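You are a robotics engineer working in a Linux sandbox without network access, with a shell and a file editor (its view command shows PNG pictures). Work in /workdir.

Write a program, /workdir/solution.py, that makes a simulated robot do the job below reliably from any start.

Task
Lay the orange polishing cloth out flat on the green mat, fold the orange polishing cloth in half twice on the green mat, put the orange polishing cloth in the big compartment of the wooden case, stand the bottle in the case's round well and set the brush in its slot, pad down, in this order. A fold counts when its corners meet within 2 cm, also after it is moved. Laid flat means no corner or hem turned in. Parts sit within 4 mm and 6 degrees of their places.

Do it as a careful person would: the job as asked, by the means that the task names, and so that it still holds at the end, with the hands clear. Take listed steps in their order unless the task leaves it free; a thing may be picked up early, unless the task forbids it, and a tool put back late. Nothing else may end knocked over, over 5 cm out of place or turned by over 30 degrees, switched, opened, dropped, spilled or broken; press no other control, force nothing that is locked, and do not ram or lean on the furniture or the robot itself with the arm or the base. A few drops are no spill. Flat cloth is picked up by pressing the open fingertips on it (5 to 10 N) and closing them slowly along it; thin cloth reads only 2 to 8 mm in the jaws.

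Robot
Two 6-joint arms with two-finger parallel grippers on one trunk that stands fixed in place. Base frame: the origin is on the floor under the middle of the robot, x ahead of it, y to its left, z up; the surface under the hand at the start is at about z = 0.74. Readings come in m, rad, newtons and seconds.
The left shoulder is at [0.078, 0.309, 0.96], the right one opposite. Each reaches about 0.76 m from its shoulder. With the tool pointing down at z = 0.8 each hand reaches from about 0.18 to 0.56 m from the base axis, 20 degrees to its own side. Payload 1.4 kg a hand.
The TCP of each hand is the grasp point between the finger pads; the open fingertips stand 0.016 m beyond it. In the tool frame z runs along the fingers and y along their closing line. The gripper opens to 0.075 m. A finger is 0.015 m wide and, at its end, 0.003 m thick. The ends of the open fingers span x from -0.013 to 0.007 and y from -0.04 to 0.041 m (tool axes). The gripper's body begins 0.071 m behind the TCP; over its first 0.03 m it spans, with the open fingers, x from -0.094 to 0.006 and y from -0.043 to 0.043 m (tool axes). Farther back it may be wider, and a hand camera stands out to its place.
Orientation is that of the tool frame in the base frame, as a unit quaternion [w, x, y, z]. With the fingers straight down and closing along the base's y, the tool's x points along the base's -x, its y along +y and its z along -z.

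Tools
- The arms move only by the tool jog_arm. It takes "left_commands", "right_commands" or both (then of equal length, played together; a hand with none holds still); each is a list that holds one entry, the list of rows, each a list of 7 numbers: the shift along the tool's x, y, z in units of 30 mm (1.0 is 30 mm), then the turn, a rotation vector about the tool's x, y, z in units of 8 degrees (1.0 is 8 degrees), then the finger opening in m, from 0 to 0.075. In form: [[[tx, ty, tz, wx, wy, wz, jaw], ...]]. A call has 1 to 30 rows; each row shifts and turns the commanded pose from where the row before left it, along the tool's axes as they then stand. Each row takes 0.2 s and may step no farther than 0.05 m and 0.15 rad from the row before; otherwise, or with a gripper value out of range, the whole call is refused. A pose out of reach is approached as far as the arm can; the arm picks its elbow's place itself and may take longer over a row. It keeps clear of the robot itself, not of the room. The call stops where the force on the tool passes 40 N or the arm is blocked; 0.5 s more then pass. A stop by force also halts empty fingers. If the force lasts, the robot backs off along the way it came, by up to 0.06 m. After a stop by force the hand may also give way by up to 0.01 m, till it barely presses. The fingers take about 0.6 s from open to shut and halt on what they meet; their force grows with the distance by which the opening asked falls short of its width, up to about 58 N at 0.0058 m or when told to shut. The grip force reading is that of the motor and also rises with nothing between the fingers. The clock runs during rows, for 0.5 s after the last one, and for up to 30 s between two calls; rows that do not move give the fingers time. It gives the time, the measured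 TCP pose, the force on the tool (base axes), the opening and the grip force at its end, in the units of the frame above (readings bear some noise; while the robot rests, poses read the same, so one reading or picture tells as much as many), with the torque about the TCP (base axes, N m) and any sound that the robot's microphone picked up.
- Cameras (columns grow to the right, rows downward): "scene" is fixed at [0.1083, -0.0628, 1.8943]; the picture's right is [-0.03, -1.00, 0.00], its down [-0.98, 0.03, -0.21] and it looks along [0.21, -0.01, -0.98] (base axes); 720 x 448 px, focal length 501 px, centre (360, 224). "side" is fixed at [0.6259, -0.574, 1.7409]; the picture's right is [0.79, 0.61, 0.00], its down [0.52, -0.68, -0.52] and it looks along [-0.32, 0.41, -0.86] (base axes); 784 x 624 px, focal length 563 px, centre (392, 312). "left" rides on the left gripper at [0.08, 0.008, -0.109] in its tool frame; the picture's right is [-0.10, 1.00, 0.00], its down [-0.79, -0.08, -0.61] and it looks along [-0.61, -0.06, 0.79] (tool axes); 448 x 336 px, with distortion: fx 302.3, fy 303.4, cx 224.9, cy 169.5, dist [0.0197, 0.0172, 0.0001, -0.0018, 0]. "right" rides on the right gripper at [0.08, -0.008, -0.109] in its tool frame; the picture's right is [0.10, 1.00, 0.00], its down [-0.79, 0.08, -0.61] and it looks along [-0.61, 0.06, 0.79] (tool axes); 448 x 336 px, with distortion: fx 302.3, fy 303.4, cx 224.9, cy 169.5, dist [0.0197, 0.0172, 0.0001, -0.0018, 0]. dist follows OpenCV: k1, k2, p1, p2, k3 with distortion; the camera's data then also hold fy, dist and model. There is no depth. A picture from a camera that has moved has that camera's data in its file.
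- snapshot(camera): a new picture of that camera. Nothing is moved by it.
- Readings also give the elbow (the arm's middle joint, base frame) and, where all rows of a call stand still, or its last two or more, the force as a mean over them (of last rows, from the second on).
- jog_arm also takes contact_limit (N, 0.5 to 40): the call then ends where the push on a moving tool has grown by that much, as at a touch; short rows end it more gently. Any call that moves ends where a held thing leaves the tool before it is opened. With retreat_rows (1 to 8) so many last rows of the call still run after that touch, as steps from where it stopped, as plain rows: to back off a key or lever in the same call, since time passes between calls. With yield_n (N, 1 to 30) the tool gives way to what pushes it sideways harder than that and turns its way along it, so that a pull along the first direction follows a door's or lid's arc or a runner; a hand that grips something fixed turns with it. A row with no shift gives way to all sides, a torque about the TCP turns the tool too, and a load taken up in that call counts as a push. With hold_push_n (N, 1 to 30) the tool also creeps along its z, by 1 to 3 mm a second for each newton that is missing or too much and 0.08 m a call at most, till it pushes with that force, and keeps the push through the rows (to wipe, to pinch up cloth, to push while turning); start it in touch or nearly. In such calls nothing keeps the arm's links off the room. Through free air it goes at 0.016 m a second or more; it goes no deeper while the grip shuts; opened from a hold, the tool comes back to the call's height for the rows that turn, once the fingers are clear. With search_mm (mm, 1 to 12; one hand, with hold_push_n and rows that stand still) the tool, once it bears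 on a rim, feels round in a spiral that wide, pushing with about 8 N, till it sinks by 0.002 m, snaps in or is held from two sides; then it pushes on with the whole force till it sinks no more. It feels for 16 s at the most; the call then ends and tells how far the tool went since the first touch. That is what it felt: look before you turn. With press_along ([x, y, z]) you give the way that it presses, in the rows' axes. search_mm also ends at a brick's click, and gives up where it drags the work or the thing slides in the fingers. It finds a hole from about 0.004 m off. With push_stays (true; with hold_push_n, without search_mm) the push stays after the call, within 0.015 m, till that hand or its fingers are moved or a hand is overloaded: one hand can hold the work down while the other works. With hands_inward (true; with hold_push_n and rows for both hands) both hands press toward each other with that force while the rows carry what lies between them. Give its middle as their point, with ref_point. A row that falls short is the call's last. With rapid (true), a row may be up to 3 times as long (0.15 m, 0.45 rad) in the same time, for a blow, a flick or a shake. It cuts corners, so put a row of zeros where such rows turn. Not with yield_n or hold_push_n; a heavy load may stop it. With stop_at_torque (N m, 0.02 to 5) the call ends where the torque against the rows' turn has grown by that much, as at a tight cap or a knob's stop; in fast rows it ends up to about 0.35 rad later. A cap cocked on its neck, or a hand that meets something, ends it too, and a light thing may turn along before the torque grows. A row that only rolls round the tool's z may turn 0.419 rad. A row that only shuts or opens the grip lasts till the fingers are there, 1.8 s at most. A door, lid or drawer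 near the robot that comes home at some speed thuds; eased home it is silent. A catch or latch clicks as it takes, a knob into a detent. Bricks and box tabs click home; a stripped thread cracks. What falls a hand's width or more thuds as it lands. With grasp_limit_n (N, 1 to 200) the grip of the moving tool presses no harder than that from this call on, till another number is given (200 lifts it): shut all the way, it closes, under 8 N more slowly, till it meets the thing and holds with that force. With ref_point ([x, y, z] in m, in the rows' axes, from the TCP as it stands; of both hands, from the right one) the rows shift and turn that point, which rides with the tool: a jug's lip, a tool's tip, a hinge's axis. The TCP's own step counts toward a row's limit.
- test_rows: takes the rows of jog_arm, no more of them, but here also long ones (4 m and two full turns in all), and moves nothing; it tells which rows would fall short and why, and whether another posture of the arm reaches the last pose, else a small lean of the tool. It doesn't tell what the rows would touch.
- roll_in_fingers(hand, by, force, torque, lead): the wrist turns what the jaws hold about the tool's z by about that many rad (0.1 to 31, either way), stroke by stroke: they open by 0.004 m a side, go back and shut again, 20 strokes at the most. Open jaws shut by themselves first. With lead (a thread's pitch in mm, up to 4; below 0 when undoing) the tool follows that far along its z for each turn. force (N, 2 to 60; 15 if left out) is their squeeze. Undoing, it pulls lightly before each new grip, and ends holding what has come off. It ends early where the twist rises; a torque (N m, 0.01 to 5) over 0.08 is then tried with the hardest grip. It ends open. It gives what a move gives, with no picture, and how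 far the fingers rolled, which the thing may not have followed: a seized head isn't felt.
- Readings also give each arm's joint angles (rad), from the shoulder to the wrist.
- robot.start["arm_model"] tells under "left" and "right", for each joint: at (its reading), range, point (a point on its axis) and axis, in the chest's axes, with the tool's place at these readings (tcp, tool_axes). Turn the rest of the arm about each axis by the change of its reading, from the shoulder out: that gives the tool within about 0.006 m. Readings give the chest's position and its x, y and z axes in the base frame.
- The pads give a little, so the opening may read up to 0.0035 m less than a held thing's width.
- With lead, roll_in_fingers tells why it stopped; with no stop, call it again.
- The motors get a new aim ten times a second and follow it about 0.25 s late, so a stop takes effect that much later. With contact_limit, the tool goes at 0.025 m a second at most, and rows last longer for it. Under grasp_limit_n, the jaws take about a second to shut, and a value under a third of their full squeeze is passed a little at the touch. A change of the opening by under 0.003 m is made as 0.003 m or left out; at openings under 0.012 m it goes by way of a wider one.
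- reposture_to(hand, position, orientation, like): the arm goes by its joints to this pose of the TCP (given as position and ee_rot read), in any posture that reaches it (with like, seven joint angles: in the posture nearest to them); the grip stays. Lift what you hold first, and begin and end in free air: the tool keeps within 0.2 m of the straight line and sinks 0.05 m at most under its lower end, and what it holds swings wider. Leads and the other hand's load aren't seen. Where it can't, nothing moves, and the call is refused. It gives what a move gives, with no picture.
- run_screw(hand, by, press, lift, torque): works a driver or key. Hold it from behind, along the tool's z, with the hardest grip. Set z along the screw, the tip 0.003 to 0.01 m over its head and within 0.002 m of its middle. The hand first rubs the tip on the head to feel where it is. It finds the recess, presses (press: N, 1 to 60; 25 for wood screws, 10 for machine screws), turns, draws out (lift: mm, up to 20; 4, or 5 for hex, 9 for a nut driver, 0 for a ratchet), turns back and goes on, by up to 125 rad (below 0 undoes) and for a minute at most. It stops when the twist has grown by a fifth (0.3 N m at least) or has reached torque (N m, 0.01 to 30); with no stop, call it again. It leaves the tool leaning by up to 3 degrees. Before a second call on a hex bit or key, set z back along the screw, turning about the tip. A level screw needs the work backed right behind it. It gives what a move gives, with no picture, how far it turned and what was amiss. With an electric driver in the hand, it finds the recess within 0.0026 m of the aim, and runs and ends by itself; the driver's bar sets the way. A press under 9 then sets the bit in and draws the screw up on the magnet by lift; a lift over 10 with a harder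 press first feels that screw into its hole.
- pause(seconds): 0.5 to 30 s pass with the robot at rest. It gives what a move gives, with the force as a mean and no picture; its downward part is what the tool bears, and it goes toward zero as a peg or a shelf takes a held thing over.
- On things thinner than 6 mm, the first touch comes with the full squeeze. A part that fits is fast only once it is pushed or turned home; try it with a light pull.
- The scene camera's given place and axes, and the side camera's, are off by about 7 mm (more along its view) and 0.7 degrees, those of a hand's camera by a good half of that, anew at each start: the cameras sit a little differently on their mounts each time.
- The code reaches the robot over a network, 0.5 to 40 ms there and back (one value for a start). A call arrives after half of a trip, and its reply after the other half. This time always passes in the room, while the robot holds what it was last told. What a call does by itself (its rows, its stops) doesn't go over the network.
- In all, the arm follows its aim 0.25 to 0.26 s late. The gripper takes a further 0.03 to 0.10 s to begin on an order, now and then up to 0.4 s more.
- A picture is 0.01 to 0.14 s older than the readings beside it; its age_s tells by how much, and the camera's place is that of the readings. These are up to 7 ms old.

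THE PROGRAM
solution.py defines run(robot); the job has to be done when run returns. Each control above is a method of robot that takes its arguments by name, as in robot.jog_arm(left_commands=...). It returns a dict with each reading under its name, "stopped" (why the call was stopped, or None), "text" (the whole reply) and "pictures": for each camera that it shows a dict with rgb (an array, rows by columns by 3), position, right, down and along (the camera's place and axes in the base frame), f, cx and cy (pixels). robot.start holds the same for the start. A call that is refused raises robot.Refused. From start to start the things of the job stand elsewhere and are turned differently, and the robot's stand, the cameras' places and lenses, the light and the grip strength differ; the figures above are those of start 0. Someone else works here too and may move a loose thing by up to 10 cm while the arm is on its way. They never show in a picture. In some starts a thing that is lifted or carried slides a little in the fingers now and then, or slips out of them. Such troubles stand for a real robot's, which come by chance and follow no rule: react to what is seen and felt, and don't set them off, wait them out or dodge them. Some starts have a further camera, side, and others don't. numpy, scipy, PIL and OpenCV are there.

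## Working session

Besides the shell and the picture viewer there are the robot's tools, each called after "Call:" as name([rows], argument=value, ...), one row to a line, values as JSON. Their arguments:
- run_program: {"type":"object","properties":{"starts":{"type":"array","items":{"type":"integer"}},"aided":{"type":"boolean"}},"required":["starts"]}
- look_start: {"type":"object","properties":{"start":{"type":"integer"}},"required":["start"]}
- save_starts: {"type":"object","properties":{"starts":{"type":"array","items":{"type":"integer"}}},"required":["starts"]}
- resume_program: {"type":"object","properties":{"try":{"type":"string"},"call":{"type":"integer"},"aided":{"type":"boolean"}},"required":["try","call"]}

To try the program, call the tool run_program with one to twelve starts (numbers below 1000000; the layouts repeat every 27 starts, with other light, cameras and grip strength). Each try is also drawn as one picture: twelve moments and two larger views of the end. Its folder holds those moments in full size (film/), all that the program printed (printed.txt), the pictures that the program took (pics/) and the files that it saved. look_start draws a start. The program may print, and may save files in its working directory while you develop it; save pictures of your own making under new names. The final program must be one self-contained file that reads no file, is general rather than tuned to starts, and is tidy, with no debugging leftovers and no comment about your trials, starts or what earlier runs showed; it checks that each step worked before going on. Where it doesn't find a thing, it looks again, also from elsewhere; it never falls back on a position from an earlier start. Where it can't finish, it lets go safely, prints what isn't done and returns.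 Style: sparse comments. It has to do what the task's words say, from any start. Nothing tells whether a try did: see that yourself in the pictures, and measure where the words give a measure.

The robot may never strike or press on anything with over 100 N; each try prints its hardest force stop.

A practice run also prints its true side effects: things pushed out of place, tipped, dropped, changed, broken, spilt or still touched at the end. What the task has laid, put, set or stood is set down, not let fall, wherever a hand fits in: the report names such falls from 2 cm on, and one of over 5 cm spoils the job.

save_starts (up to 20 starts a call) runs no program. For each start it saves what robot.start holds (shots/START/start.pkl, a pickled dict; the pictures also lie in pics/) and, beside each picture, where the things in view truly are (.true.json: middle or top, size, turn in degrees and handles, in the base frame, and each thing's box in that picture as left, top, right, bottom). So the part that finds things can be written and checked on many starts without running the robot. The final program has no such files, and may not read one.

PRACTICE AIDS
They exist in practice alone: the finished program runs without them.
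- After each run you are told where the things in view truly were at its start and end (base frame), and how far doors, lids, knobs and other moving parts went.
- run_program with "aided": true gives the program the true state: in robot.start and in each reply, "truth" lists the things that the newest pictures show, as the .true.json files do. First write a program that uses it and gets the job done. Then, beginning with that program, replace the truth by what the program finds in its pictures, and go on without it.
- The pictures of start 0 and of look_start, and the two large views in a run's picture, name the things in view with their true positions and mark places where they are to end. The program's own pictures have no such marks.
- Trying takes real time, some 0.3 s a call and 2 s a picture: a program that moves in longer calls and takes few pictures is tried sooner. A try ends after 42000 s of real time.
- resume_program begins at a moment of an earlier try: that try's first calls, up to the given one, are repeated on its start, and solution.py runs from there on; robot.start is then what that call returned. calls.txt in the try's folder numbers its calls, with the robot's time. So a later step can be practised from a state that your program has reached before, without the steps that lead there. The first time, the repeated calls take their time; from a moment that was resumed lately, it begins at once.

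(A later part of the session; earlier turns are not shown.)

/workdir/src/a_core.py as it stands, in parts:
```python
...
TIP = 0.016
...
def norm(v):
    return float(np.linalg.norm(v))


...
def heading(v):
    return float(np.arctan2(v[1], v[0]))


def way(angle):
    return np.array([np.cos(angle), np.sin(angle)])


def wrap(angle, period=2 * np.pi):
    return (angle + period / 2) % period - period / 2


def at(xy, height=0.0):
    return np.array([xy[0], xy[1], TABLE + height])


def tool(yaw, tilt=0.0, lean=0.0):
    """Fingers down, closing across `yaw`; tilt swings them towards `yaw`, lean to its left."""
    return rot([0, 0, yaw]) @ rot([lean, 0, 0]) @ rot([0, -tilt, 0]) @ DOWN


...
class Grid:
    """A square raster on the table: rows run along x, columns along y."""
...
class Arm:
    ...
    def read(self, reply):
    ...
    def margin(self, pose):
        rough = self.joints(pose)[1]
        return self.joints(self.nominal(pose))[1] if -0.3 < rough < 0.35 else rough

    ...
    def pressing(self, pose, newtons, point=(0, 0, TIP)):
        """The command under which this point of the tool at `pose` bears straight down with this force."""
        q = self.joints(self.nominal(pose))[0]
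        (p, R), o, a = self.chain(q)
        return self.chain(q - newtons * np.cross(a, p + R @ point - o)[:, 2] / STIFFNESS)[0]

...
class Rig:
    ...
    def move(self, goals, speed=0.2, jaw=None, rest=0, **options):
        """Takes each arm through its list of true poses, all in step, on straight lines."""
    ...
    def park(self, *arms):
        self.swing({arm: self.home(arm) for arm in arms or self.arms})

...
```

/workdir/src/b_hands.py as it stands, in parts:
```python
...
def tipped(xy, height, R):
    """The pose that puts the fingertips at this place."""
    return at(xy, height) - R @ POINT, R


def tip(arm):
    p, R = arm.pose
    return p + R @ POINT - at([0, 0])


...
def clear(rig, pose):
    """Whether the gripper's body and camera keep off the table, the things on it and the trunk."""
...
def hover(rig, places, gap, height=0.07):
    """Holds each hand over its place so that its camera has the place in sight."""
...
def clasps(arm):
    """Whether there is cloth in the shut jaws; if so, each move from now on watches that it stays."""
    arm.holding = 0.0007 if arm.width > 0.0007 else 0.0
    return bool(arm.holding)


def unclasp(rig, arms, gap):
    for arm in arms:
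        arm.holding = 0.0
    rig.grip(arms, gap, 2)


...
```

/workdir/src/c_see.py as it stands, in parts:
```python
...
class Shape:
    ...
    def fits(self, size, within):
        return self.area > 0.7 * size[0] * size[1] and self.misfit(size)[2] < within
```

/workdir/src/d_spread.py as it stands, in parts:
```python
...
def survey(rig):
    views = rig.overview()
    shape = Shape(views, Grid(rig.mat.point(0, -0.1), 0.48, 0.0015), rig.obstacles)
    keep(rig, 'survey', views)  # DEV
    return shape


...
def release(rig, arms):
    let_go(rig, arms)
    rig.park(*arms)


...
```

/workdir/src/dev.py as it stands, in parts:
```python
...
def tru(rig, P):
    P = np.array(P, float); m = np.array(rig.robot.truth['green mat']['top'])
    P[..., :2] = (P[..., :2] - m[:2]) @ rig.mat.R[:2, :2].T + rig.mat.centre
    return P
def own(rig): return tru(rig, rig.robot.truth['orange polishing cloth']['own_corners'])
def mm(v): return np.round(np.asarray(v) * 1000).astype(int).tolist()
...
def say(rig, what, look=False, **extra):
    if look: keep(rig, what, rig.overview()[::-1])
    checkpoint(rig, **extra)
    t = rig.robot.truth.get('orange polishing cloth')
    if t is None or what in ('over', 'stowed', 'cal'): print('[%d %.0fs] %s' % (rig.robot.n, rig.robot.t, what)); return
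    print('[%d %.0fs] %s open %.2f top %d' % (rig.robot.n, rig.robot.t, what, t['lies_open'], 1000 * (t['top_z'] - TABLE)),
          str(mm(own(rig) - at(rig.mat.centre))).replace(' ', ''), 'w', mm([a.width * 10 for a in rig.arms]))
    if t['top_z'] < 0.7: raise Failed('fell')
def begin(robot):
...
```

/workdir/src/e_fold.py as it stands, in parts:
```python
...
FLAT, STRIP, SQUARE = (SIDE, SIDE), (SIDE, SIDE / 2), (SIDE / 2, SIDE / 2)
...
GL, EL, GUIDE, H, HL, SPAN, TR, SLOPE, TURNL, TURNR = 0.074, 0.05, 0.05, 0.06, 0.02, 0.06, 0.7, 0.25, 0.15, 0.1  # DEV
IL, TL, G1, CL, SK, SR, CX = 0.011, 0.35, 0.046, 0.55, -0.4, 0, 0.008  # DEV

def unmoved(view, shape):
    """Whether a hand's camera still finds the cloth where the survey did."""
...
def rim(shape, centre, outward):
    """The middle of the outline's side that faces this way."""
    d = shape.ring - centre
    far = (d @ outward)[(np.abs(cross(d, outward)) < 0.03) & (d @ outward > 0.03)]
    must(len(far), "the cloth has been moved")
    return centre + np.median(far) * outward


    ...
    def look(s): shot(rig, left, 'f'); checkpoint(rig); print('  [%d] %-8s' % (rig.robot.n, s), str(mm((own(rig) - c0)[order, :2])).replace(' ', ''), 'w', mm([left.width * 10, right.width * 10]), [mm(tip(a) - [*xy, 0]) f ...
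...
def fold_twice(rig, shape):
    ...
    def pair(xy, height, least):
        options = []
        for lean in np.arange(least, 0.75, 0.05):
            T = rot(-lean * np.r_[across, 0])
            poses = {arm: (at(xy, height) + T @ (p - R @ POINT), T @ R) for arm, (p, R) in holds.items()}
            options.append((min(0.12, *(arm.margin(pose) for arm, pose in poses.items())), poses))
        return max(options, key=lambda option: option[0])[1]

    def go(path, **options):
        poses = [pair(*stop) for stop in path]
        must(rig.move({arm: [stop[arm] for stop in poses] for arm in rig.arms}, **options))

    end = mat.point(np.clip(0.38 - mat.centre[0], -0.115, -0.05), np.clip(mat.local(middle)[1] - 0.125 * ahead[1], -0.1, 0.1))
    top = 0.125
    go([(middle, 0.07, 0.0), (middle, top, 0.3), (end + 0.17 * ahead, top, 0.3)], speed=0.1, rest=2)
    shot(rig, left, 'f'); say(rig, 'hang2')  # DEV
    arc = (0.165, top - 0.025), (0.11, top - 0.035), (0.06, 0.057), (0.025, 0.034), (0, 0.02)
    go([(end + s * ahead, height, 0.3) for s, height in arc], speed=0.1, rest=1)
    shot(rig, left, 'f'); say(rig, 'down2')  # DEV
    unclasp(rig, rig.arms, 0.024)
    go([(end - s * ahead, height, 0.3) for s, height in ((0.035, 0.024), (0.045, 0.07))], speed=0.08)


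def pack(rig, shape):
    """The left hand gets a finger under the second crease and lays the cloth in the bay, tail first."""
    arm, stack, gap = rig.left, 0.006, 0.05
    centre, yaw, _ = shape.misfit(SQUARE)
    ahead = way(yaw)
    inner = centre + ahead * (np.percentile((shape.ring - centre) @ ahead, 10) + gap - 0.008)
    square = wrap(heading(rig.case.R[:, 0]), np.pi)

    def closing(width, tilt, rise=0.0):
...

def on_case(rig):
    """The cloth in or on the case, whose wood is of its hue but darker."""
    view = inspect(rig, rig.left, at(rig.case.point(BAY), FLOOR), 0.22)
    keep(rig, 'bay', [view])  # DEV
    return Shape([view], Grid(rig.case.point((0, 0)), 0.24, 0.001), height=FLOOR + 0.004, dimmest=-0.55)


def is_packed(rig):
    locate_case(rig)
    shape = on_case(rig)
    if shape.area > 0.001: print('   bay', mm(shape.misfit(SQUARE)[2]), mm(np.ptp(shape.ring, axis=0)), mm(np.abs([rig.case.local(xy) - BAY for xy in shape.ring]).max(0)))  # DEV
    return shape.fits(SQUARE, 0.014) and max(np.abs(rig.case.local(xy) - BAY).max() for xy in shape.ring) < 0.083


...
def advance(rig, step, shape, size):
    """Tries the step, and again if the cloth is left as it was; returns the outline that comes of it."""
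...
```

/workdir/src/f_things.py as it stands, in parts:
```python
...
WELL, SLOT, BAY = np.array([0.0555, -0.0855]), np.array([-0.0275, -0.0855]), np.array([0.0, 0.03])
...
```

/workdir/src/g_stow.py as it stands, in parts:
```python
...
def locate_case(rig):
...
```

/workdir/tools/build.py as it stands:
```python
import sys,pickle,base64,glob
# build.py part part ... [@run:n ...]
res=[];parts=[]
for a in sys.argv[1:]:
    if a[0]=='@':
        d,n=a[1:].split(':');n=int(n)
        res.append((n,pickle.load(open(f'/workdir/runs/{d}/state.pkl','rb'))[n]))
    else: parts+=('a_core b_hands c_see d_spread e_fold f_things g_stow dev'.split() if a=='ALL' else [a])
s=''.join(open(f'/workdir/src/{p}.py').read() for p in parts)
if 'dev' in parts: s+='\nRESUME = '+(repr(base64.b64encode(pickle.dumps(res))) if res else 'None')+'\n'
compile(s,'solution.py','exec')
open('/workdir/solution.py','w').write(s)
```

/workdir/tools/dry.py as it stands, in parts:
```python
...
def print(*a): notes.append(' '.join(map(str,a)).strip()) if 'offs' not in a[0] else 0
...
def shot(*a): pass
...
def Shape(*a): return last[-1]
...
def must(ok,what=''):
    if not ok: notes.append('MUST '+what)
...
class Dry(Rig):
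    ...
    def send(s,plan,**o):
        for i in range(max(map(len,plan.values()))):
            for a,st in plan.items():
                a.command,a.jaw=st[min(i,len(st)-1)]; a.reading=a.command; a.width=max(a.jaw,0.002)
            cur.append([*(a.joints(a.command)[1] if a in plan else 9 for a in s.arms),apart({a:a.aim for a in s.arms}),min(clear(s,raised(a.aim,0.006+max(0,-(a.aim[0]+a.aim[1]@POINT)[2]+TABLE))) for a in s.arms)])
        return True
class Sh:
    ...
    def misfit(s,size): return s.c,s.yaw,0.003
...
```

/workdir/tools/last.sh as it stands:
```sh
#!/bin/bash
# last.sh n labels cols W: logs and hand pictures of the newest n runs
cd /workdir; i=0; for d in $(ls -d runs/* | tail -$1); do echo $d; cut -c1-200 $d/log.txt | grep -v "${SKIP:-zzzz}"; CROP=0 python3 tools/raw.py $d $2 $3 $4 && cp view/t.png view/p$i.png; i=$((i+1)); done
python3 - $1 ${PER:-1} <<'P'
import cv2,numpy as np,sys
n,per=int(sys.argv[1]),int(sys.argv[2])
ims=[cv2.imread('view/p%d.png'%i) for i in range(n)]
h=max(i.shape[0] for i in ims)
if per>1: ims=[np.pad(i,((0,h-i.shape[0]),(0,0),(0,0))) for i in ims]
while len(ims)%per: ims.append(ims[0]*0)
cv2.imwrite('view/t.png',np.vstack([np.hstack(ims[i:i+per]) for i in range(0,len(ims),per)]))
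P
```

View /workdir/view/a.png

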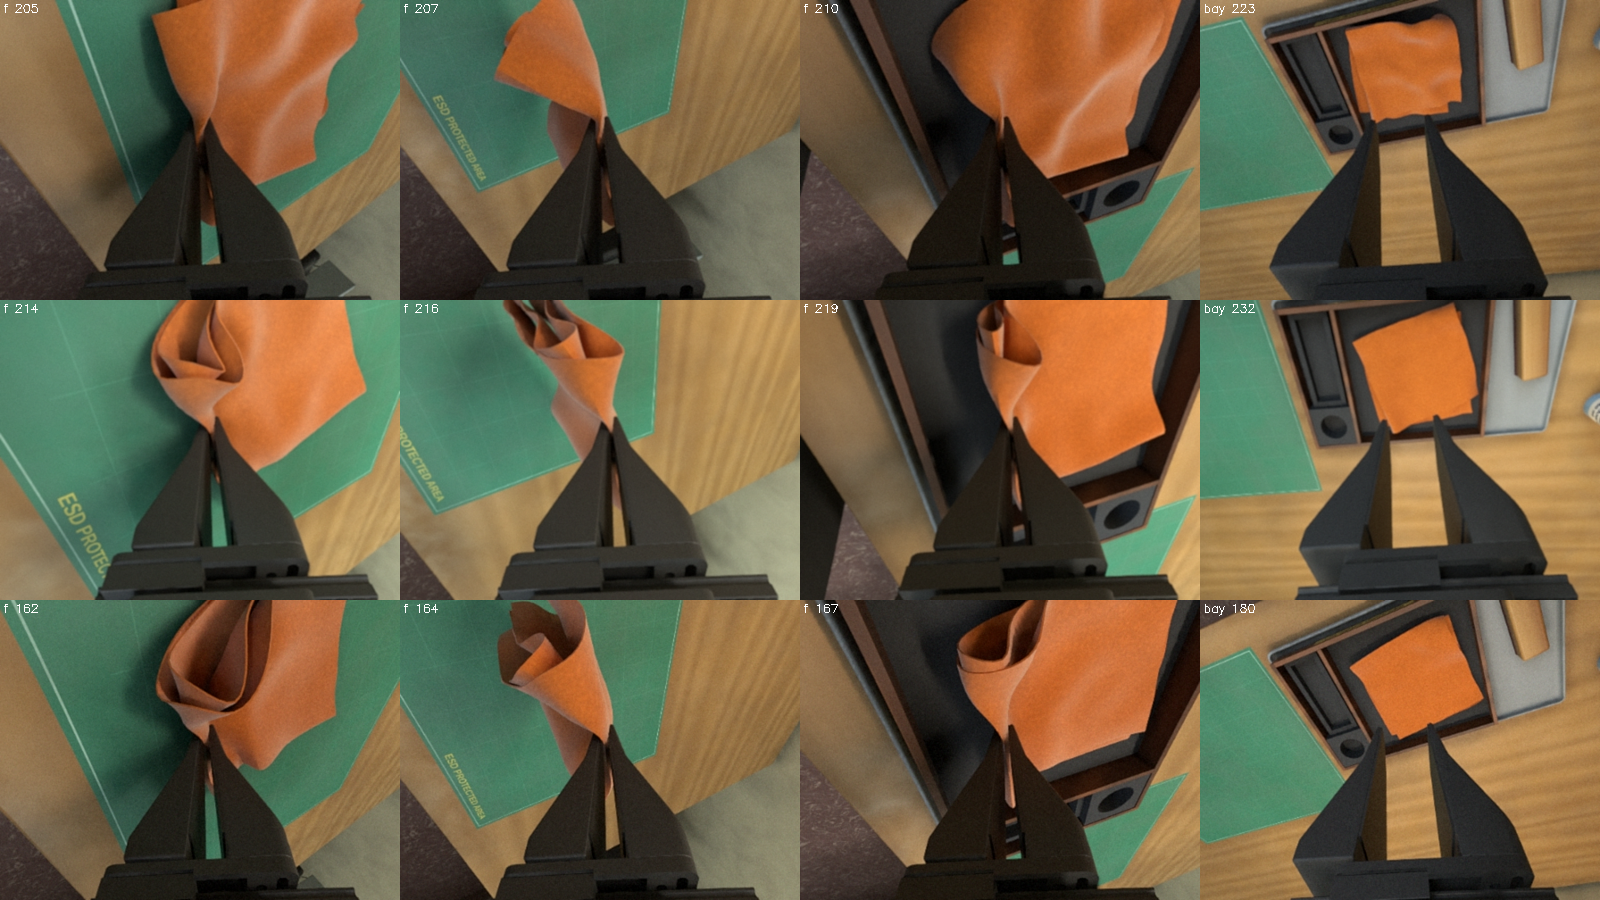

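View /workdir/view/b.png

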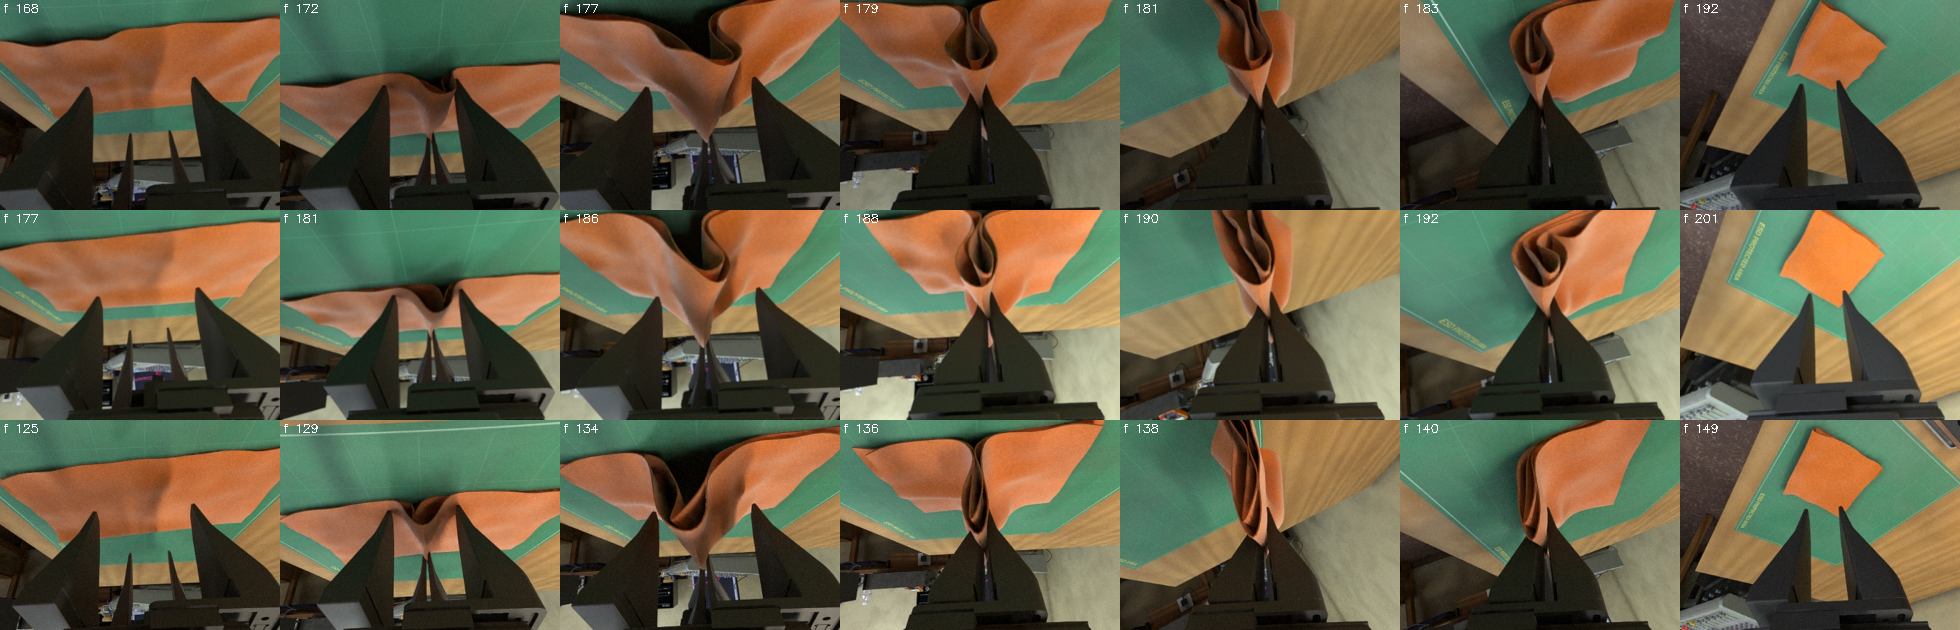

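```bash
cd /workdir && cp -r src src_bak_108 && sed -i 's/^GL, EL, GUIDE, H, HL, SPAN, TR, SLOPE, TURNL, TURNR = .*/GL, EL, GUIDE, H, HL, SPAN, TR, SLOPE, TURNL, TURNR = 0.074, 0.05, 0.075, 0.06, 0.035, 0.06, 0.7, 0.3, 0.1, 0.1  # DEV/' src/e_fold.py && grep -n "BAY\b\|^FLOOR\|^RIM" src/f_things.py | head -5; sed -n '/^def release/,/^def /p;/^def survey/,/^def /p;/^def inspect/,/^def /p' src/d_spread.py; sed -n '/^def locate_case/,/^def /p' src/g_stow.py src/f_things.py
cat > src/exp56.py <<'E'
GP, OFF, LEANH, PEEL, DIR, LEANE = 0.036, 0.0, 0.0, 0.08, 1, 0.7
def spreadof(rig):
    c = own(rig); return mm(np.linalg.norm(c[:, None] - c, axis=2).max())
def wedge(rig, shape):
    arm, stack, gap = rig.left, 0.006, GP
    centre, yaw, _ = shape.misfit(SQUARE)
    ahead = way(yaw)
    inner = rim(shape, centre, -ahead) + ahead * (gap - 0.008) + OFF * way(yaw + np.pi / 2)
    def closing(width, tilt, rise=0.0):
        lean = np.arcsin(min(stack / (width + 0.003), 0.55))
        R, toe = tool(yaw - np.pi / 2, tilt, lean), np.array([min(0.005, 0.04 * tilt - 0.003), width / 2, TIP])
        return (at(inner, min(stack, np.sin(lean) * (width + 0.003)) + rise) - R @ toe, R), toe
    def bearing(width, push):
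        pose, toe = closing(width, tilt)
        return arm.pressing(pose, push, toe)
    tilt = max(np.arange(0, 0.55, 0.05), key=lambda t: min(0.12, *(arm.margin(closing(w, t)[0]) for w in (gap, 0.006))))
    must(hover(rig, {arm: (centre, tool(yaw - np.pi / 2, tilt))}, gap))
    must(rig.move({arm: [closing(gap, tilt, rise)[0] for rise in (0.04, 0.006)]}, speed=0.1))
    rig.send({arm: [(bearing(gap, push), gap) for push in (0, 2.5, 5, 5)]})
    shot(rig, arm, 'f')
    rig.send({arm: [(bearing(width, 5), width) for width in np.arange(gap - 0.004, 0.011, -0.004)] + [(bearing(0.006, 5), 0)] * 2})
    shot(rig, arm, 'f'); say(rig, 'shut')
    must(clasps(arm), "the left hand missed the crease")
    return yaw, tilt
def tuck(rig, yaw, tilt):
    arm, ahead = rig.left, way(yaw)
    square = wrap(heading(rig.case.R[:, 0]), np.pi)
    here = tip(arm)[:2]
    def lifted(xy, height, yaw, lean):
        return max((tipped(xy, height, tool(yaw, t, lean)) for t in tilt + np.arange(0, 0.6, 0.05)), key=lambda pose: min(0.1, arm.margin(pose)))
    must(rig.move({arm: [lifted(here + s * ahead, height, yaw - np.pi / 2, lean)
                         for s, height, lean in ((0.005, 0.03, 0.3), (PEEL / 2, 0.08, LEANH), (PEEL, 0.125, LEANH), (PEEL, 0.16, LEANH))]}, speed=0.1))
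    shot(rig, arm, 'f'); say(rig, 'hang3 %s' % mm(tip(arm) - [*rig.mat.centre, 0]))
    tail = square + (0, np.pi / 2, -np.pi / 2)[DIR]
    ty, sign = (square - np.pi / 2, square, square)[DIR], (1, 1, -1)[DIR]
    def over(path):
        return [lifted(rig.case.point(BAY) + s * way(tail), height, ty, sign * lean) for s, height, lean in path]
    must(rig.move({arm: over([(0.07, 0.16, sign * LEANH), (0.07, 0.135, sign * LEANH)])}, speed=0.15, rest=2))
    shot(rig, arm, 'f'); say(rig, 'over3 %s' % mm(tip(arm) - [*rig.mat.centre, 0]))
    must(rig.move({arm: over([(0.065, 0.115, sign * LEANH), (0.045, 0.095, 0.2), (0.01, 0.065, 0.45), (-0.02, 0.04, LEANE), (-0.043, 0.022, LEANE)])}, speed=0.1, rest=1))
    shot(rig, arm, 'f'); say(rig, 'down3')
    unclasp(rig, [arm], 0.018)
    rig.move({arm: over([(-0.055, 0.028, LEANE), (-0.075, 0.05, LEANE), (-0.075, 0.1, LEANE)])}, speed=0.08)
def main(robot):
    global LIMIT
    LIMIT = 3000
    rig = begin(robot)
    if rig.left.holding:
        class C:
            R = np.eye(3)
            def point(self, xy): return tru(rig, rig.robot.truth['wooden case']['centre'])[:2] + [0, 0.032]
        rig.case = C()
        unclasp(rig, [rig.right], 0.024)
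        p, R = rig.right.aim
        rig.move({rig.right: [(p + d, R) for d in np.array([[0, -0.03, 0.005], [0, -0.06, 0.06]])]}, speed=0.1)
        rig.park(rig.right)
        shot(rig, rig.left, 'f'); shot(rig, 'scene', 'f')
        tuck(rig, 0.0, 0.4)
    else:
        locate_case(rig); rig.park()
        tuck(rig, *wedge(rig, survey(rig)))
    release(rig, rig.arms)
    rig.case = None
    say(rig, 'PACKED %s %d' % (is_packed(rig), spreadof(rig)))
E
echo "@103_start11:183 @104_start8:192 @105_start0:140" > tools/down.txt
python3 tools/build.py ALL exp56 $(cat tools/square.txt tools/down.txt)
```

```text
6:WELL, SLOT, BAY = np.array([0.0555, -0.0855]), np.array([-0.0275, -0.0855]), np.array([0.0, 0.03])
101:        bay, floor = (segments(frame((0.083, 0.083), z, BAY)) for z in (RIM, FLOOR))
164:    if norm(local - WELL) < 0.006 or (np.abs(local - SLOT) < 0.006).all() or (np.abs(local - BAY) < 0.075).all():
def survey(rig):
    views = rig.overview()
    shape = Shape(views, Grid(rig.mat.point(0, -0.1), 0.48, 0.0015), rig.obstacles)
    keep(rig, 'survey', views)  # DEV
    return shape


def lane(rig):
def release(rig, arms):
    let_go(rig, arms)
    rig.park(*arms)


def trail(rig, arm, length=0.33):
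def locate_case(rig):
    for views in vantages(rig):
        rig.case = find_case(rig, views)
        if rig.case:
            rig.obstacles = [(rig.case.point(TRAY_CENTRE), np.abs(rig.case.R[:2, :2]) @ TRAY_HALF, 0.035)]
            return views
    raise Failed("the case is not to be seen")


def locate(rig, kind):
```

Call:
resume_program(try="103_start11", call=193, aided=true)

```text
start 11: the program ran to its end; ended at 371 s after 30 calls; force stops 0; side effects: none; picture: runs/109_start11/film.png
truly, at the start (base frame, m): orange polishing cloth middle [0.415, -0.523, 0.706], its own corners [[0.407, -0.431, 0.752], [0.432, -0.469, 0.741], [0.438, -0.526, 0.598], [0.376, -0.551, 0.62]], 15% lying open; green mat top [0.475, -0.105, 0.74], turned -90.0 degrees; big compartment of the wooden case top [0.435, 0.248, 0.75], turned -90.0 degrees; cleaner bottle middle [0.444, 0.488, 0.789], turned -121.0 degrees; record brush middle [0.399, 0.382, 0.76], turned -81.0 degrees; cleaning job tray middle [0.435, 0.26, 0.747], turned -90.0 degrees; wooden case middle [0.435, 0.218, 0.758], turned -90.0 degrees
truly, at the end (base frame, m): orange polishing cloth middle [0.437, 0.253, 0.756], its own corners [[0.374, 0.313, 0.763], [0.378, 0.296, 0.751], [0.376, 0.307, 0.751], [0.375, 0.318, 0.755]], 26% lying open; green mat top [0.475, -0.105, 0.74], turned -90.0 degrees; big compartment of the wooden case top [0.435, 0.248, 0.75], turned -90.0 degrees; cleaner bottle middle [0.444, 0.488, 0.789], turned -121.0 degrees; record brush middle [0.399, 0.382, 0.76], turned -81.0 degrees; wooden case middle [0.435, 0.218, 0.758], turned -90.0 degrees; cleaning job tray middle [0.435, 0.26, 0.747], turned -90.0 degrees; channel one fader middle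 [0.434, -0.747, 0.789], slid to 0.0 (shut 0.0, open 0.07); channel two fader middle [0.431, -0.778, 0.789], slid to 0.008 (shut 0.0, open 0.07)
truly, parts that move: channel one fader slides from 0 (shut) to 70 (open) mm: 0 at the start, 0 to 0 on the way, 0 at the end; channel two fader slides from 0 (shut) to 70 (open) mm: 8 at the start, 8 to 8 on the way, 8 at the end
```

Call:
resume_program(try="105_start0", call=150, aided=true)

```text
start 0: the program ran to its end; ended at 303 s after 30 calls; force stops 0; side effects: none; picture: runs/110_start0/film.png
truly, at the start (base frame, m): orange polishing cloth middle [0.447, -0.444, 0.756], its own corners [[0.411, -0.342, 0.741], [0.452, -0.416, 0.741], [0.53, -0.51, 0.741], [0.487, -0.414, 0.741]], 26% lying open; green mat top [0.475, -0.155, 0.74], turned -90.0 degrees; big compartment of the wooden case top [0.435, 0.198, 0.75], turned -90.0 degrees; cleaner bottle middle [0.5, 0.435, 0.789], turned -43.0 degrees; record brush middle [0.399, 0.332, 0.76], turned -81.0 degrees; cleaning job tray middle [0.435, 0.21, 0.747], turned -90.0 degrees; wooden case middle [0.435, 0.168, 0.758], turned -90.0 degrees
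truly, at the end (base frame, m): orange polishing cloth middle [0.439, 0.194, 0.756], its own corners [[0.381, 0.253, 0.753], [0.383, 0.256, 0.754], [0.371, 0.243, 0.765], [0.386, 0.243, 0.751]], 26% lying open; green mat top [0.475, -0.155, 0.74], turned -90.0 degrees; big compartment of the wooden case top [0.435, 0.198, 0.75], turned -90.0 degrees; cleaner bottle middle [0.5, 0.435, 0.789], turned -43.0 degrees; record brush middle [0.399, 0.332, 0.76], turned -81.0 degrees; wooden case middle [0.435, 0.168, 0.758], turned -90.0 degrees; cleaning job tray middle [0.435, 0.21, 0.747], turned -90.0 degrees
```

Call:
resume_program(try="103_start11", call=183, aided=true)

```text
start 11: the program ran to its end; ended at 339 s after 22 calls; force stops 0; side effects: none; picture: runs/111_start11/film.png
truly, at the start (base frame, m): orange polishing cloth middle [0.415, -0.523, 0.706], its own corners [[0.407, -0.431, 0.752], [0.432, -0.469, 0.741], [0.438, -0.526, 0.598], [0.376, -0.551, 0.62]], 15% lying open; green mat top [0.475, -0.105, 0.74], turned -90.0 degrees; big compartment of the wooden case top [0.435, 0.248, 0.75], turned -90.0 degrees; cleaner bottle middle [0.444, 0.488, 0.789], turned -121.0 degrees; record brush middle [0.399, 0.382, 0.76], turned -81.0 degrees; cleaning job tray middle [0.435, 0.26, 0.747], turned -90.0 degrees; wooden case middle [0.435, 0.218, 0.758], turned -90.0 degrees
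truly, at the end (base frame, m): orange polishing cloth middle [0.444, 0.242, 0.755], its own corners [[0.383, 0.297, 0.769], [0.384, 0.291, 0.751], [0.385, 0.304, 0.751], [0.387, 0.303, 0.759]], 26% lying open; green mat top [0.475, -0.105, 0.74], turned -90.0 degrees; big compartment of the wooden case top [0.435, 0.248, 0.75], turned -90.0 degrees; cleaner bottle middle [0.444, 0.488, 0.789], turned -121.0 degrees; record brush middle [0.399, 0.382, 0.76], turned -81.0 degrees; wooden case middle [0.435, 0.218, 0.758], turned -90.0 degrees; cleaning job tray middle [0.435, 0.26, 0.747], turned -90.0 degrees; channel one fader middle [0.434, -0.747, 0.789], slid to 0.0 (shut 0.0, open 0.07); channel two fader middle [0.431, -0.778, 0.789], slid to 0.008 (shut 0.0, open 0.07)
truly, parts that move: channel one fader slides from 0 (shut) to 70 (open) mm: 0 at the start, 0 to 0 on the way, 0 at the end; channel two fader slides from 0 (shut) to 70 (open) mm: 8 at the start, 8 to 8 on the way, 8 at the end; channel three fader slides from 0 (shut) to 70 (open) mm: 4 at the start, 4 to 4 on the way, 4 at the end
```

Call:
resume_program(try="105_start0", call=140, aided=true)

```text
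start 0: the program ran to its end; ended at 264 s after 22 calls; force stops 0; side effects: none; picture: runs/112_start0/film.png
truly, at the start (base frame, m): orange polishing cloth middle [0.447, -0.444, 0.756], its own corners [[0.411, -0.342, 0.741], [0.452, -0.416, 0.741], [0.53, -0.51, 0.741], [0.487, -0.414, 0.741]], 26% lying open; green mat top [0.475, -0.155, 0.74], turned -90.0 degrees; big compartment of the wooden case top [0.435, 0.198, 0.75], turned -90.0 degrees; cleaner bottle middle [0.5, 0.435, 0.789], turned -43.0 degrees; record brush middle [0.399, 0.332, 0.76], turned -81.0 degrees; cleaning job tray middle [0.435, 0.21, 0.747], turned -90.0 degrees; wooden case middle [0.435, 0.168, 0.758], turned -90.0 degrees
truly, at the end (base frame, m): orange polishing cloth middle [0.446, 0.186, 0.754], its own corners [[0.386, 0.246, 0.753], [0.381, 0.242, 0.752], [0.372, 0.228, 0.764], [0.386, 0.229, 0.75]], 27% lying open; green mat top [0.475, -0.155, 0.74], turned -90.0 degrees; big compartment of the wooden case top [0.435, 0.198, 0.75], turned -90.0 degrees; cleaner bottle middle [0.5, 0.435, 0.789], turned -43.0 degrees; record brush middle [0.399, 0.332, 0.76], turned -81.0 degrees; wooden case middle [0.435, 0.168, 0.758], turned -90.0 degrees; cleaning job tray middle [0.435, 0.21, 0.747], turned -90.0 degrees
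truly, parts that move: channel one fader slides from 0 (shut) to 70 (open) mm: 0 at the start, 0 to 0 on the way, 0 at the end
```

```bash
cd /workdir; SKIP='xxxx' tools/last.sh 4 f,bay 6 320
```

```text
runs/109_start11
[206 339s] shut open 0.26 top 22 [[-23,58,14],[-26,58,1],[-14,54,1],[-18,52,8]] w [35, 240]
[208 342s] hang3 [-48, -1, 157] open 0.10 top 196 [[-29,6,36],[-59,-2,30],[-52,1,26],[-44,-3,30]] w [32, 240]
[210 346s] over3 [-41, 425, 140] open 0.10 top 153 [[-102,450,37],[-91,399,25],[-98,418,21],[-94,442,30]] w [32, 240]
[212 349s] down3 open 0.26 top 43 [[-101,418,24],[-97,401,11],[-99,412,11],[-100,422,16]] w [32, 240]
   bay 17 [143, 138] [82, 74]
[223 371s] PACKED False 23 open 0.26 top 36 [[-101,418,23],[-97,401,11],[-99,412,11],[-100,423,15]] w [246, 240]
runs/110_start0
[163 265s] shut open 0.26 top 20 [[-4,120,4],[-6,122,4],[-19,126,16],[-18,118,1]] w [42, 243]
[165 268s] hang3 [-31, 62, 153] open 0.09 top 190 [[-35,66,25],[-31,67,26],[-17,78,36],[-46,62,32]] w [34, 243]
[167 272s] over3 [-40, 424, 135] open 0.10 top 150 [[-94,420,19],[-91,432,19],[-99,444,35],[-91,409,25]] w [30, 243]
[169 275s] down3 open 0.24 top 36 [[-94,408,13],[-92,412,14],[-106,398,25],[-88,398,11]] w [30, 243]
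   bay 12 [140, 140] [79, 75]
[180 303s] PACKED True 21 open 0.26 top 27 [[-94,408,13],[-92,411,14],[-104,398,25],[-89,398,11]] w [255, 243]
runs/111_start11
[190 304s] hang3 [-26, 7, 160] open 0.10 top 191 [[0,21,60],[-31,27,55],[-25,24,47],[-14,20,51]] w [26, 240]
[192 307s] over3 [-42, 425, 138] open 0.10 top 166 [[-85,447,44],[-83,400,42],[-89,414,33],[-86,431,36]] w [26, 240]
[194 311s] down3 open 0.25 top 48 [[-92,403,27],[-91,396,11],[-90,409,11],[-89,408,19]] w [26, 240]
   bay 22 [140, 140] [88, 77]
[205 339s] PACKED False 19 open 0.26 top 29 [[-92,402,29],[-91,396,11],[-90,409,11],[-88,408,19]] w [250, 240]
runs/112_start0
[147 229s] hang3 [2, 66, 153] open 0.09 top 193 [[5,90,50],[5,90,52],[12,99,63],[-10,89,60]] w [27, 243]
[149 233s] over3 [-41, 424, 136] open 0.09 top 178 [[-94,424,43],[-92,425,45],[-100,433,59],[-89,410,54]] w [27, 243]
[151 237s] down3 open 0.24 top 54 [[-89,401,13],[-94,395,13],[-103,380,24],[-89,383,10]] w [30, 243]
   bay 17 [152, 147] [92, 87]
[162 264s] PACKED False 25 open 0.27 top 33 [[-89,401,13],[-94,397,12],[-103,383,24],[-89,384,10]] w [247, 243]
```

View /workdir/view/t.png

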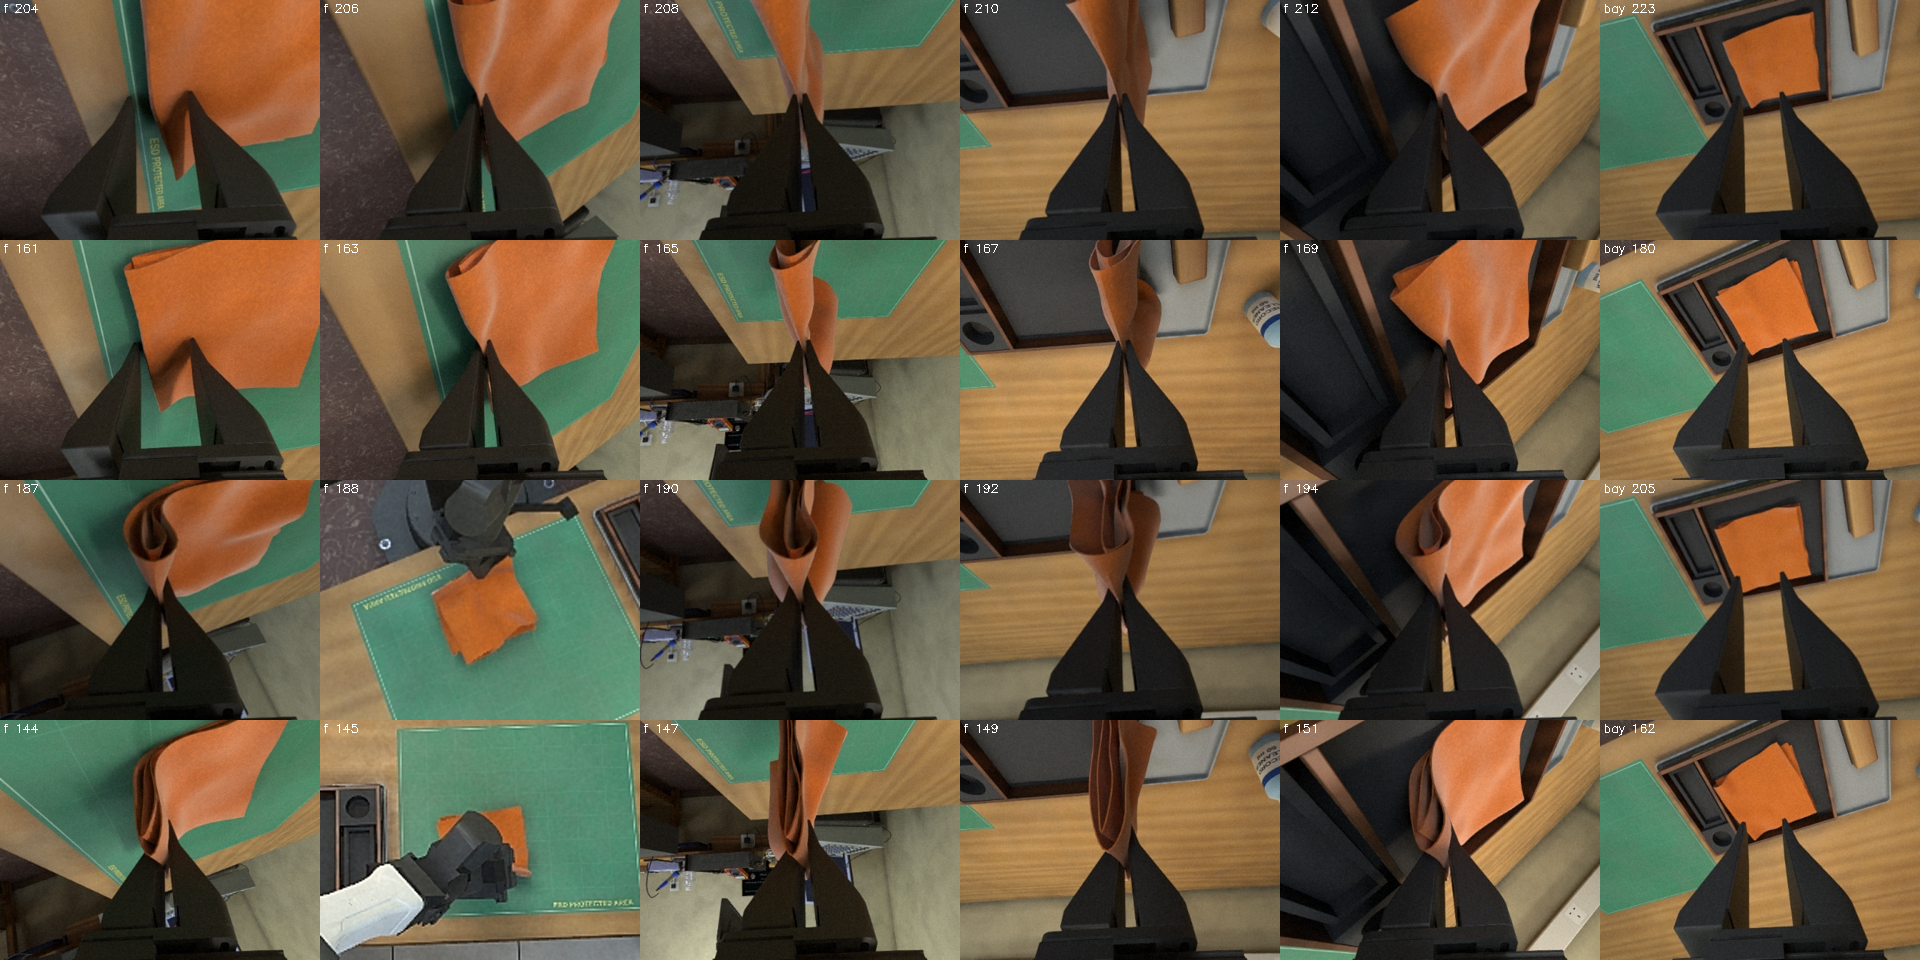

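```bash
cd /workdir && python3 - <<'P'
import re
s=open('src/e_fold.py').read()
a=s.index('def pack(rig, shape):'); b=s.index('def on_case(rig):')
new='''def take_crease(rig, shape):
    """One finger of the left hand bears on the folded cloth while the other wedges under its second crease."""
    arm, stack, gap = rig.left, 0.006, GP
    centre, yaw, _ = shape.misfit(SQUARE)
    ahead, inner = way(yaw), centre - 0.035 * way(yaw)

    def closing(width, tilt, rise=0.0):
        lean = np.arcsin(min(stack / (width + 0.003), 0.55))
        R, toe = tool(yaw - np.pi / 2, tilt, lean), np.array([min(0.005, 0.04 * tilt - 0.003), width / 2, TIP])
        return (at(inner, min(stack, np.sin(lean) * (width + 0.003)) + rise) - R @ toe, R), toe

    def bearing(width, push):
        pose, toe = closing(width, tilt)
        return arm.pressing(pose, push, toe)

    tilt = max(np.arange(0, 0.55, 0.05), key=lambda t: min(0.12, *(arm.margin(closing(w, t)[0]) for w in (gap, 0.006))))
    must(arm.margin(closing(gap, tilt)[0]) > 0.03, "the cloth is out of reach")
    must(hover(rig, {arm: (inner, tool(yaw - np.pi / 2, tilt))}, gap))
    view = rig.look(arm)
    must(unmoved(view, shape), "the cloth has been moved")
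    inner = rim(Shape([view], Grid(inner, 0.06, 0.0005), height=0.006), centre, -ahead) + (gap - 0.008) * ahead
    must(rig.move({arm: [closing(gap, tilt, rise)[0] for rise in (0.04, 0.006)]}, speed=0.1))
    rig.send({arm: [(bearing(gap, push), gap) for push in (0, 2.5, 5, 5)]
              + [(bearing(width, 5), width) for width in np.arange(gap - 0.004, 0.011, -0.004)]
              + [(bearing(0.006, 5), 0)] * 2})
    shot(rig, arm, 'h'); say(rig, 'shut tilt %.2f' % tilt)  # DEV
    must(clasps(arm), "the left hand missed the crease")
    return yaw, tilt


def pack(rig, shape):
    """The cloth hangs flat from the upright hand; its tail is drawn over the bay's wall to keep all layers taut."""
    arm = rig.left
    yaw, tilt = take_crease(rig, shape)

    def go(origin, tail, path, **options):
        must(rig.move({arm: [max((tipped(origin + s * way(tail), height, tool(tail - np.pi / 2, t, lean))
                                  for t in tilt + np.arange(0, 0.6, 0.05)), key=lambda pose: min(0.1, arm.margin(pose)))
                             for s, height, lean in path]}, **options))

    go(tip(arm)[:2], yaw, [(0.005, 0.03, 0.3), (0.04, 0.08, 0), (0.08, 0.125, 0), (0.08, 0.16, 0)], speed=0.1)
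    bay, tail = rig.case.point(BAY), heading(rig.case.R[:, 1])
    go(bay, tail, [(0.11, 0.16, 0), (0.11, 0.13, 0)], speed=0.15, rest=2)
    shot(rig, arm, 'h'); say(rig, 'over3 %s' % mm(tip(arm) - [*rig.mat.centre, 0]))  # DEV
    go(bay, tail, [(0.075, 0.105, 0.1), (0.03, 0.075, 0.4), (-0.005, 0.05, 0.7), (-0.03, 0.03, LE3), (-0.046, 0.022, LE3)],
       speed=0.1, rest=1)
    shot(rig, arm, 'h'); say(rig, 'down3')  # DEV
    unclasp(rig, [arm], 0.018)
    go(bay, tail, [(-0.058, 0.03, LE3), (-0.078, 0.052, LE3), (-0.078, 0.1, 0.5)], speed=0.08)


'''
s=s[:a]+new+s[b:]
s=s.replace("IL, TL, G1,","GP, LE2, LE3 = 0.036, 0.7, 0.7  # DEV\nIL, TL, G1,",1)
s=s.replace("for lean in np.arange(least, 0.75, 0.05):","for lean in np.r_[np.arange(least, 0.76, 0.05), np.arange(least - 0.05, 0.1, -0.05)]:")
s=s.replace("options.append((min(0.12, *(arm.margin(pose) for arm, pose in poses.items())), poses))","options.append((min(0.12, *(arm.margin(pose) - (not clear(rig, pose)) for arm, pose in poses.items())), poses, lean))")
s=s.replace("        return max(options, key=lambda option: option[0])[1]\n","        print('   lean %.2f %.2f' % max(options, key=lambda option: option[0])[::2], end='')  # DEV\n        return max(options, key=lambda option: option[0])[1]\n")
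s=s.replace("""    arc = (0.165, top - 0.025), (0.11, top - 0.035), (0.06, 0.057), (0.025, 0.034), (0, 0.02)
    go([(end + s * ahead, height, 0.3) for s, height in arc], speed=0.1, rest=1)""","""    arc = (0.165, top - 0.025, 0.3), (0.11, top - 0.035, 0.3), (0.06, 0.057, 0.5), (0.03, 0.034, LE2), (0, 0.02, LE2)
    go([(end + s * ahead, height, lean) for s, height, lean in arc], speed=0.1, rest=1)""")
s=s.replace("go([(end - s * ahead, height, 0.3) for s, height in ((0.035, 0.024), (0.045, 0.07))], speed=0.08)","go([(end - 0.035 * ahead, 0.03, LE2), (end - 0.045 * ahead, 0.07, 0.3)], speed=0.08)")
open('src/e_fold.py','w').write(s)
P
cat > src/exp57.py <<'E'
GP, LE2, LE3 = 0.036, 0.7, 0.7
def spreadof(rig):
    c = own(rig); return '%d/%d' % (mm(np.linalg.norm(c[:, None, :2] - c[:, :2], axis=2).max()), mm(np.linalg.norm(c[:, None] - c, axis=2).max()))
def main(robot):
    global LIMIT
    LIMIT = 3000
    rig = begin(robot)
    locate_case(rig); rig.park()
    shape = survey(rig)
    if shape.fits(FLAT, 0.02):
        shape = advance(rig, fold_once, shape, FLAT)
    if shape.fits(STRIP, 0.02):
        shape = advance(rig, fold_twice, shape, STRIP)
        print('SPREAD', spreadof(rig))
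    if shape.fits(SQUARE, 0.02):
        advance(rig, pack, shape, SQUARE)
        say(rig, 'PACKED %s %s' % (is_packed(rig), spreadof(rig)))
E
python3 tools/build.py ALL exp57 $(cat tools/strip.txt)
```

```text
(no output)
```

Call:
resume_program(try="088_start11", call=163, aided=true)

```text
start 11: the program ran to its end; ended at 367 s after 54 calls; force stops 0; side effects: none; picture: runs/113_start11/film.png
truly, at the start (base frame, m): orange polishing cloth middle [0.415, -0.523, 0.706], its own corners [[0.407, -0.431, 0.752], [0.432, -0.469, 0.741], [0.438, -0.526, 0.598], [0.376, -0.551, 0.62]], 15% lying open; green mat top [0.475, -0.105, 0.74], turned -90.0 degrees; big compartment of the wooden case top [0.435, 0.248, 0.75], turned -90.0 degrees; cleaner bottle middle [0.444, 0.488, 0.789], turned -121.0 degrees; record brush middle [0.399, 0.382, 0.76], turned -81.0 degrees; cleaning job tray middle [0.435, 0.26, 0.747], turned -90.0 degrees; wooden case middle [0.435, 0.218, 0.758], turned -90.0 degrees
truly, at the end (base frame, m): orange polishing cloth middle [0.433, 0.251, 0.754], its own corners [[0.369, 0.301, 0.768], [0.375, 0.306, 0.751], [0.372, 0.312, 0.751], [0.371, 0.31, 0.758]], 28% lying open; green mat top [0.475, -0.105, 0.74], turned -90.0 degrees; big compartment of the wooden case top [0.435, 0.248, 0.75], turned -90.0 degrees; cleaner bottle middle [0.444, 0.488, 0.789], turned -121.0 degrees; record brush middle [0.399, 0.382, 0.76], turned -81.0 degrees; wooden case middle [0.435, 0.218, 0.758], turned -90.0 degrees; cleaning job tray middle [0.435, 0.26, 0.747], turned -90.0 degrees; channel one fader middle [0.434, -0.747, 0.789], slid to 0.0 (shut 0.0, open 0.07); channel two fader middle [0.431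, -0.778, 0.789], slid to 0.008 (shut 0.0, open 0.07)
truly, parts that move: channel one fader slides from 0 (shut) to 70 (open) mm: 0 at the start, 0 to 0 on the way, 0 at the end; channel two fader slides from 0 (shut) to 70 (open) mm: 8 at the start, 8 to 8 on the way, 8 at the end; channel three fader slides from 0 (shut) to 70 (open) mm: 4 at the start, 4 to 4 on the way, 4 at the end
```

Call:
resume_program(try="089_start8", call=172, aided=true)

```text
start 8: the program ran to its end; ended at 413 s after 54 calls; force stops 0; side effects: none; picture: runs/114_start8/film.png
truly, at the start (base frame, m): orange polishing cloth middle [0.462, -0.385, 0.754], its own corners [[0.44, -0.281, 0.741], [0.469, -0.356, 0.741], [0.56, -0.476, 0.741], [0.374, -0.395, 0.741]], 35% lying open; green mat top [0.425, -0.055, 0.74], turned -90.0 degrees; big compartment of the wooden case top [0.385, 0.298, 0.75], turned -90.0 degrees; cleaner bottle middle [0.453, 0.543, 0.789], turned -13.0 degrees; record brush middle [0.349, 0.432, 0.76], turned -81.0 degrees; cleaning job tray middle [0.385, 0.31, 0.747], turned -90.0 degrees; wooden case middle [0.385, 0.268, 0.758], turned -90.0 degrees
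truly, at the end (base frame, m): orange polishing cloth middle [0.393, 0.308, 0.753], its own corners [[0.336, 0.371, 0.752], [0.338, 0.365, 0.751], [0.33, 0.361, 0.753], [0.332, 0.371, 0.753]], 28% lying open; green mat top [0.425, -0.055, 0.74], turned -90.0 degrees; big compartment of the wooden case top [0.385, 0.298, 0.75], turned -90.0 degrees; cleaner bottle middle [0.453, 0.543, 0.789], turned -13.0 degrees; record brush middle [0.349, 0.432, 0.76], turned -81.0 degrees; wooden case middle [0.385, 0.268, 0.758], turned -90.0 degrees; cleaning job tray middle [0.385, 0.31, 0.747], turned -90.0 degrees; channel one fader middle [0.384, -0.697, 0.789], slid to 0.0 (shut 0.0, open 0.07); channel two fader middle [0.381, -0.728, 0.789], slid to 0.008 (shut 0.0, open 0.07); channel three fader middle [0.366, -0.755, 0.789], slid to 0.004 (shut 0.0, open 0.07); channel four fader middle [0.351, -0.781, 0.789], slid to 0.0 (shut 0.0, open 0.07); channel five fader middle [0.347, -0.812, 0.789], slid to 0.008 (shut 0.0, open 0.07)
truly, parts that move: channel one fader slides from 0 (shut) to 70 (open) mm: 0 at the start, 0 to 0 on the way, 0 at the end; channel two fader slides from 0 (shut) to 70 (open) mm: 8 at the start, 8 to 8 on the way, 8 at the end; channel three fader slides from 0 (shut) to 70 (open) mm: 4 at the start, 4 to 4 on the way, 4 at the end; channel four fader slides from 0 (shut) to 70 (open) mm: 0 at the start, 0 to 0 on the way, 0 at the end; channel five fader slides from 0 (shut) to 70 (open) mm: 8 at the start, 8 to 8 on the way, 8 at the end; channel six fader slides from 0 (shut) to 70 (open) mm: 4 at the start, 4 to 4 on the way, 4 at the end
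```

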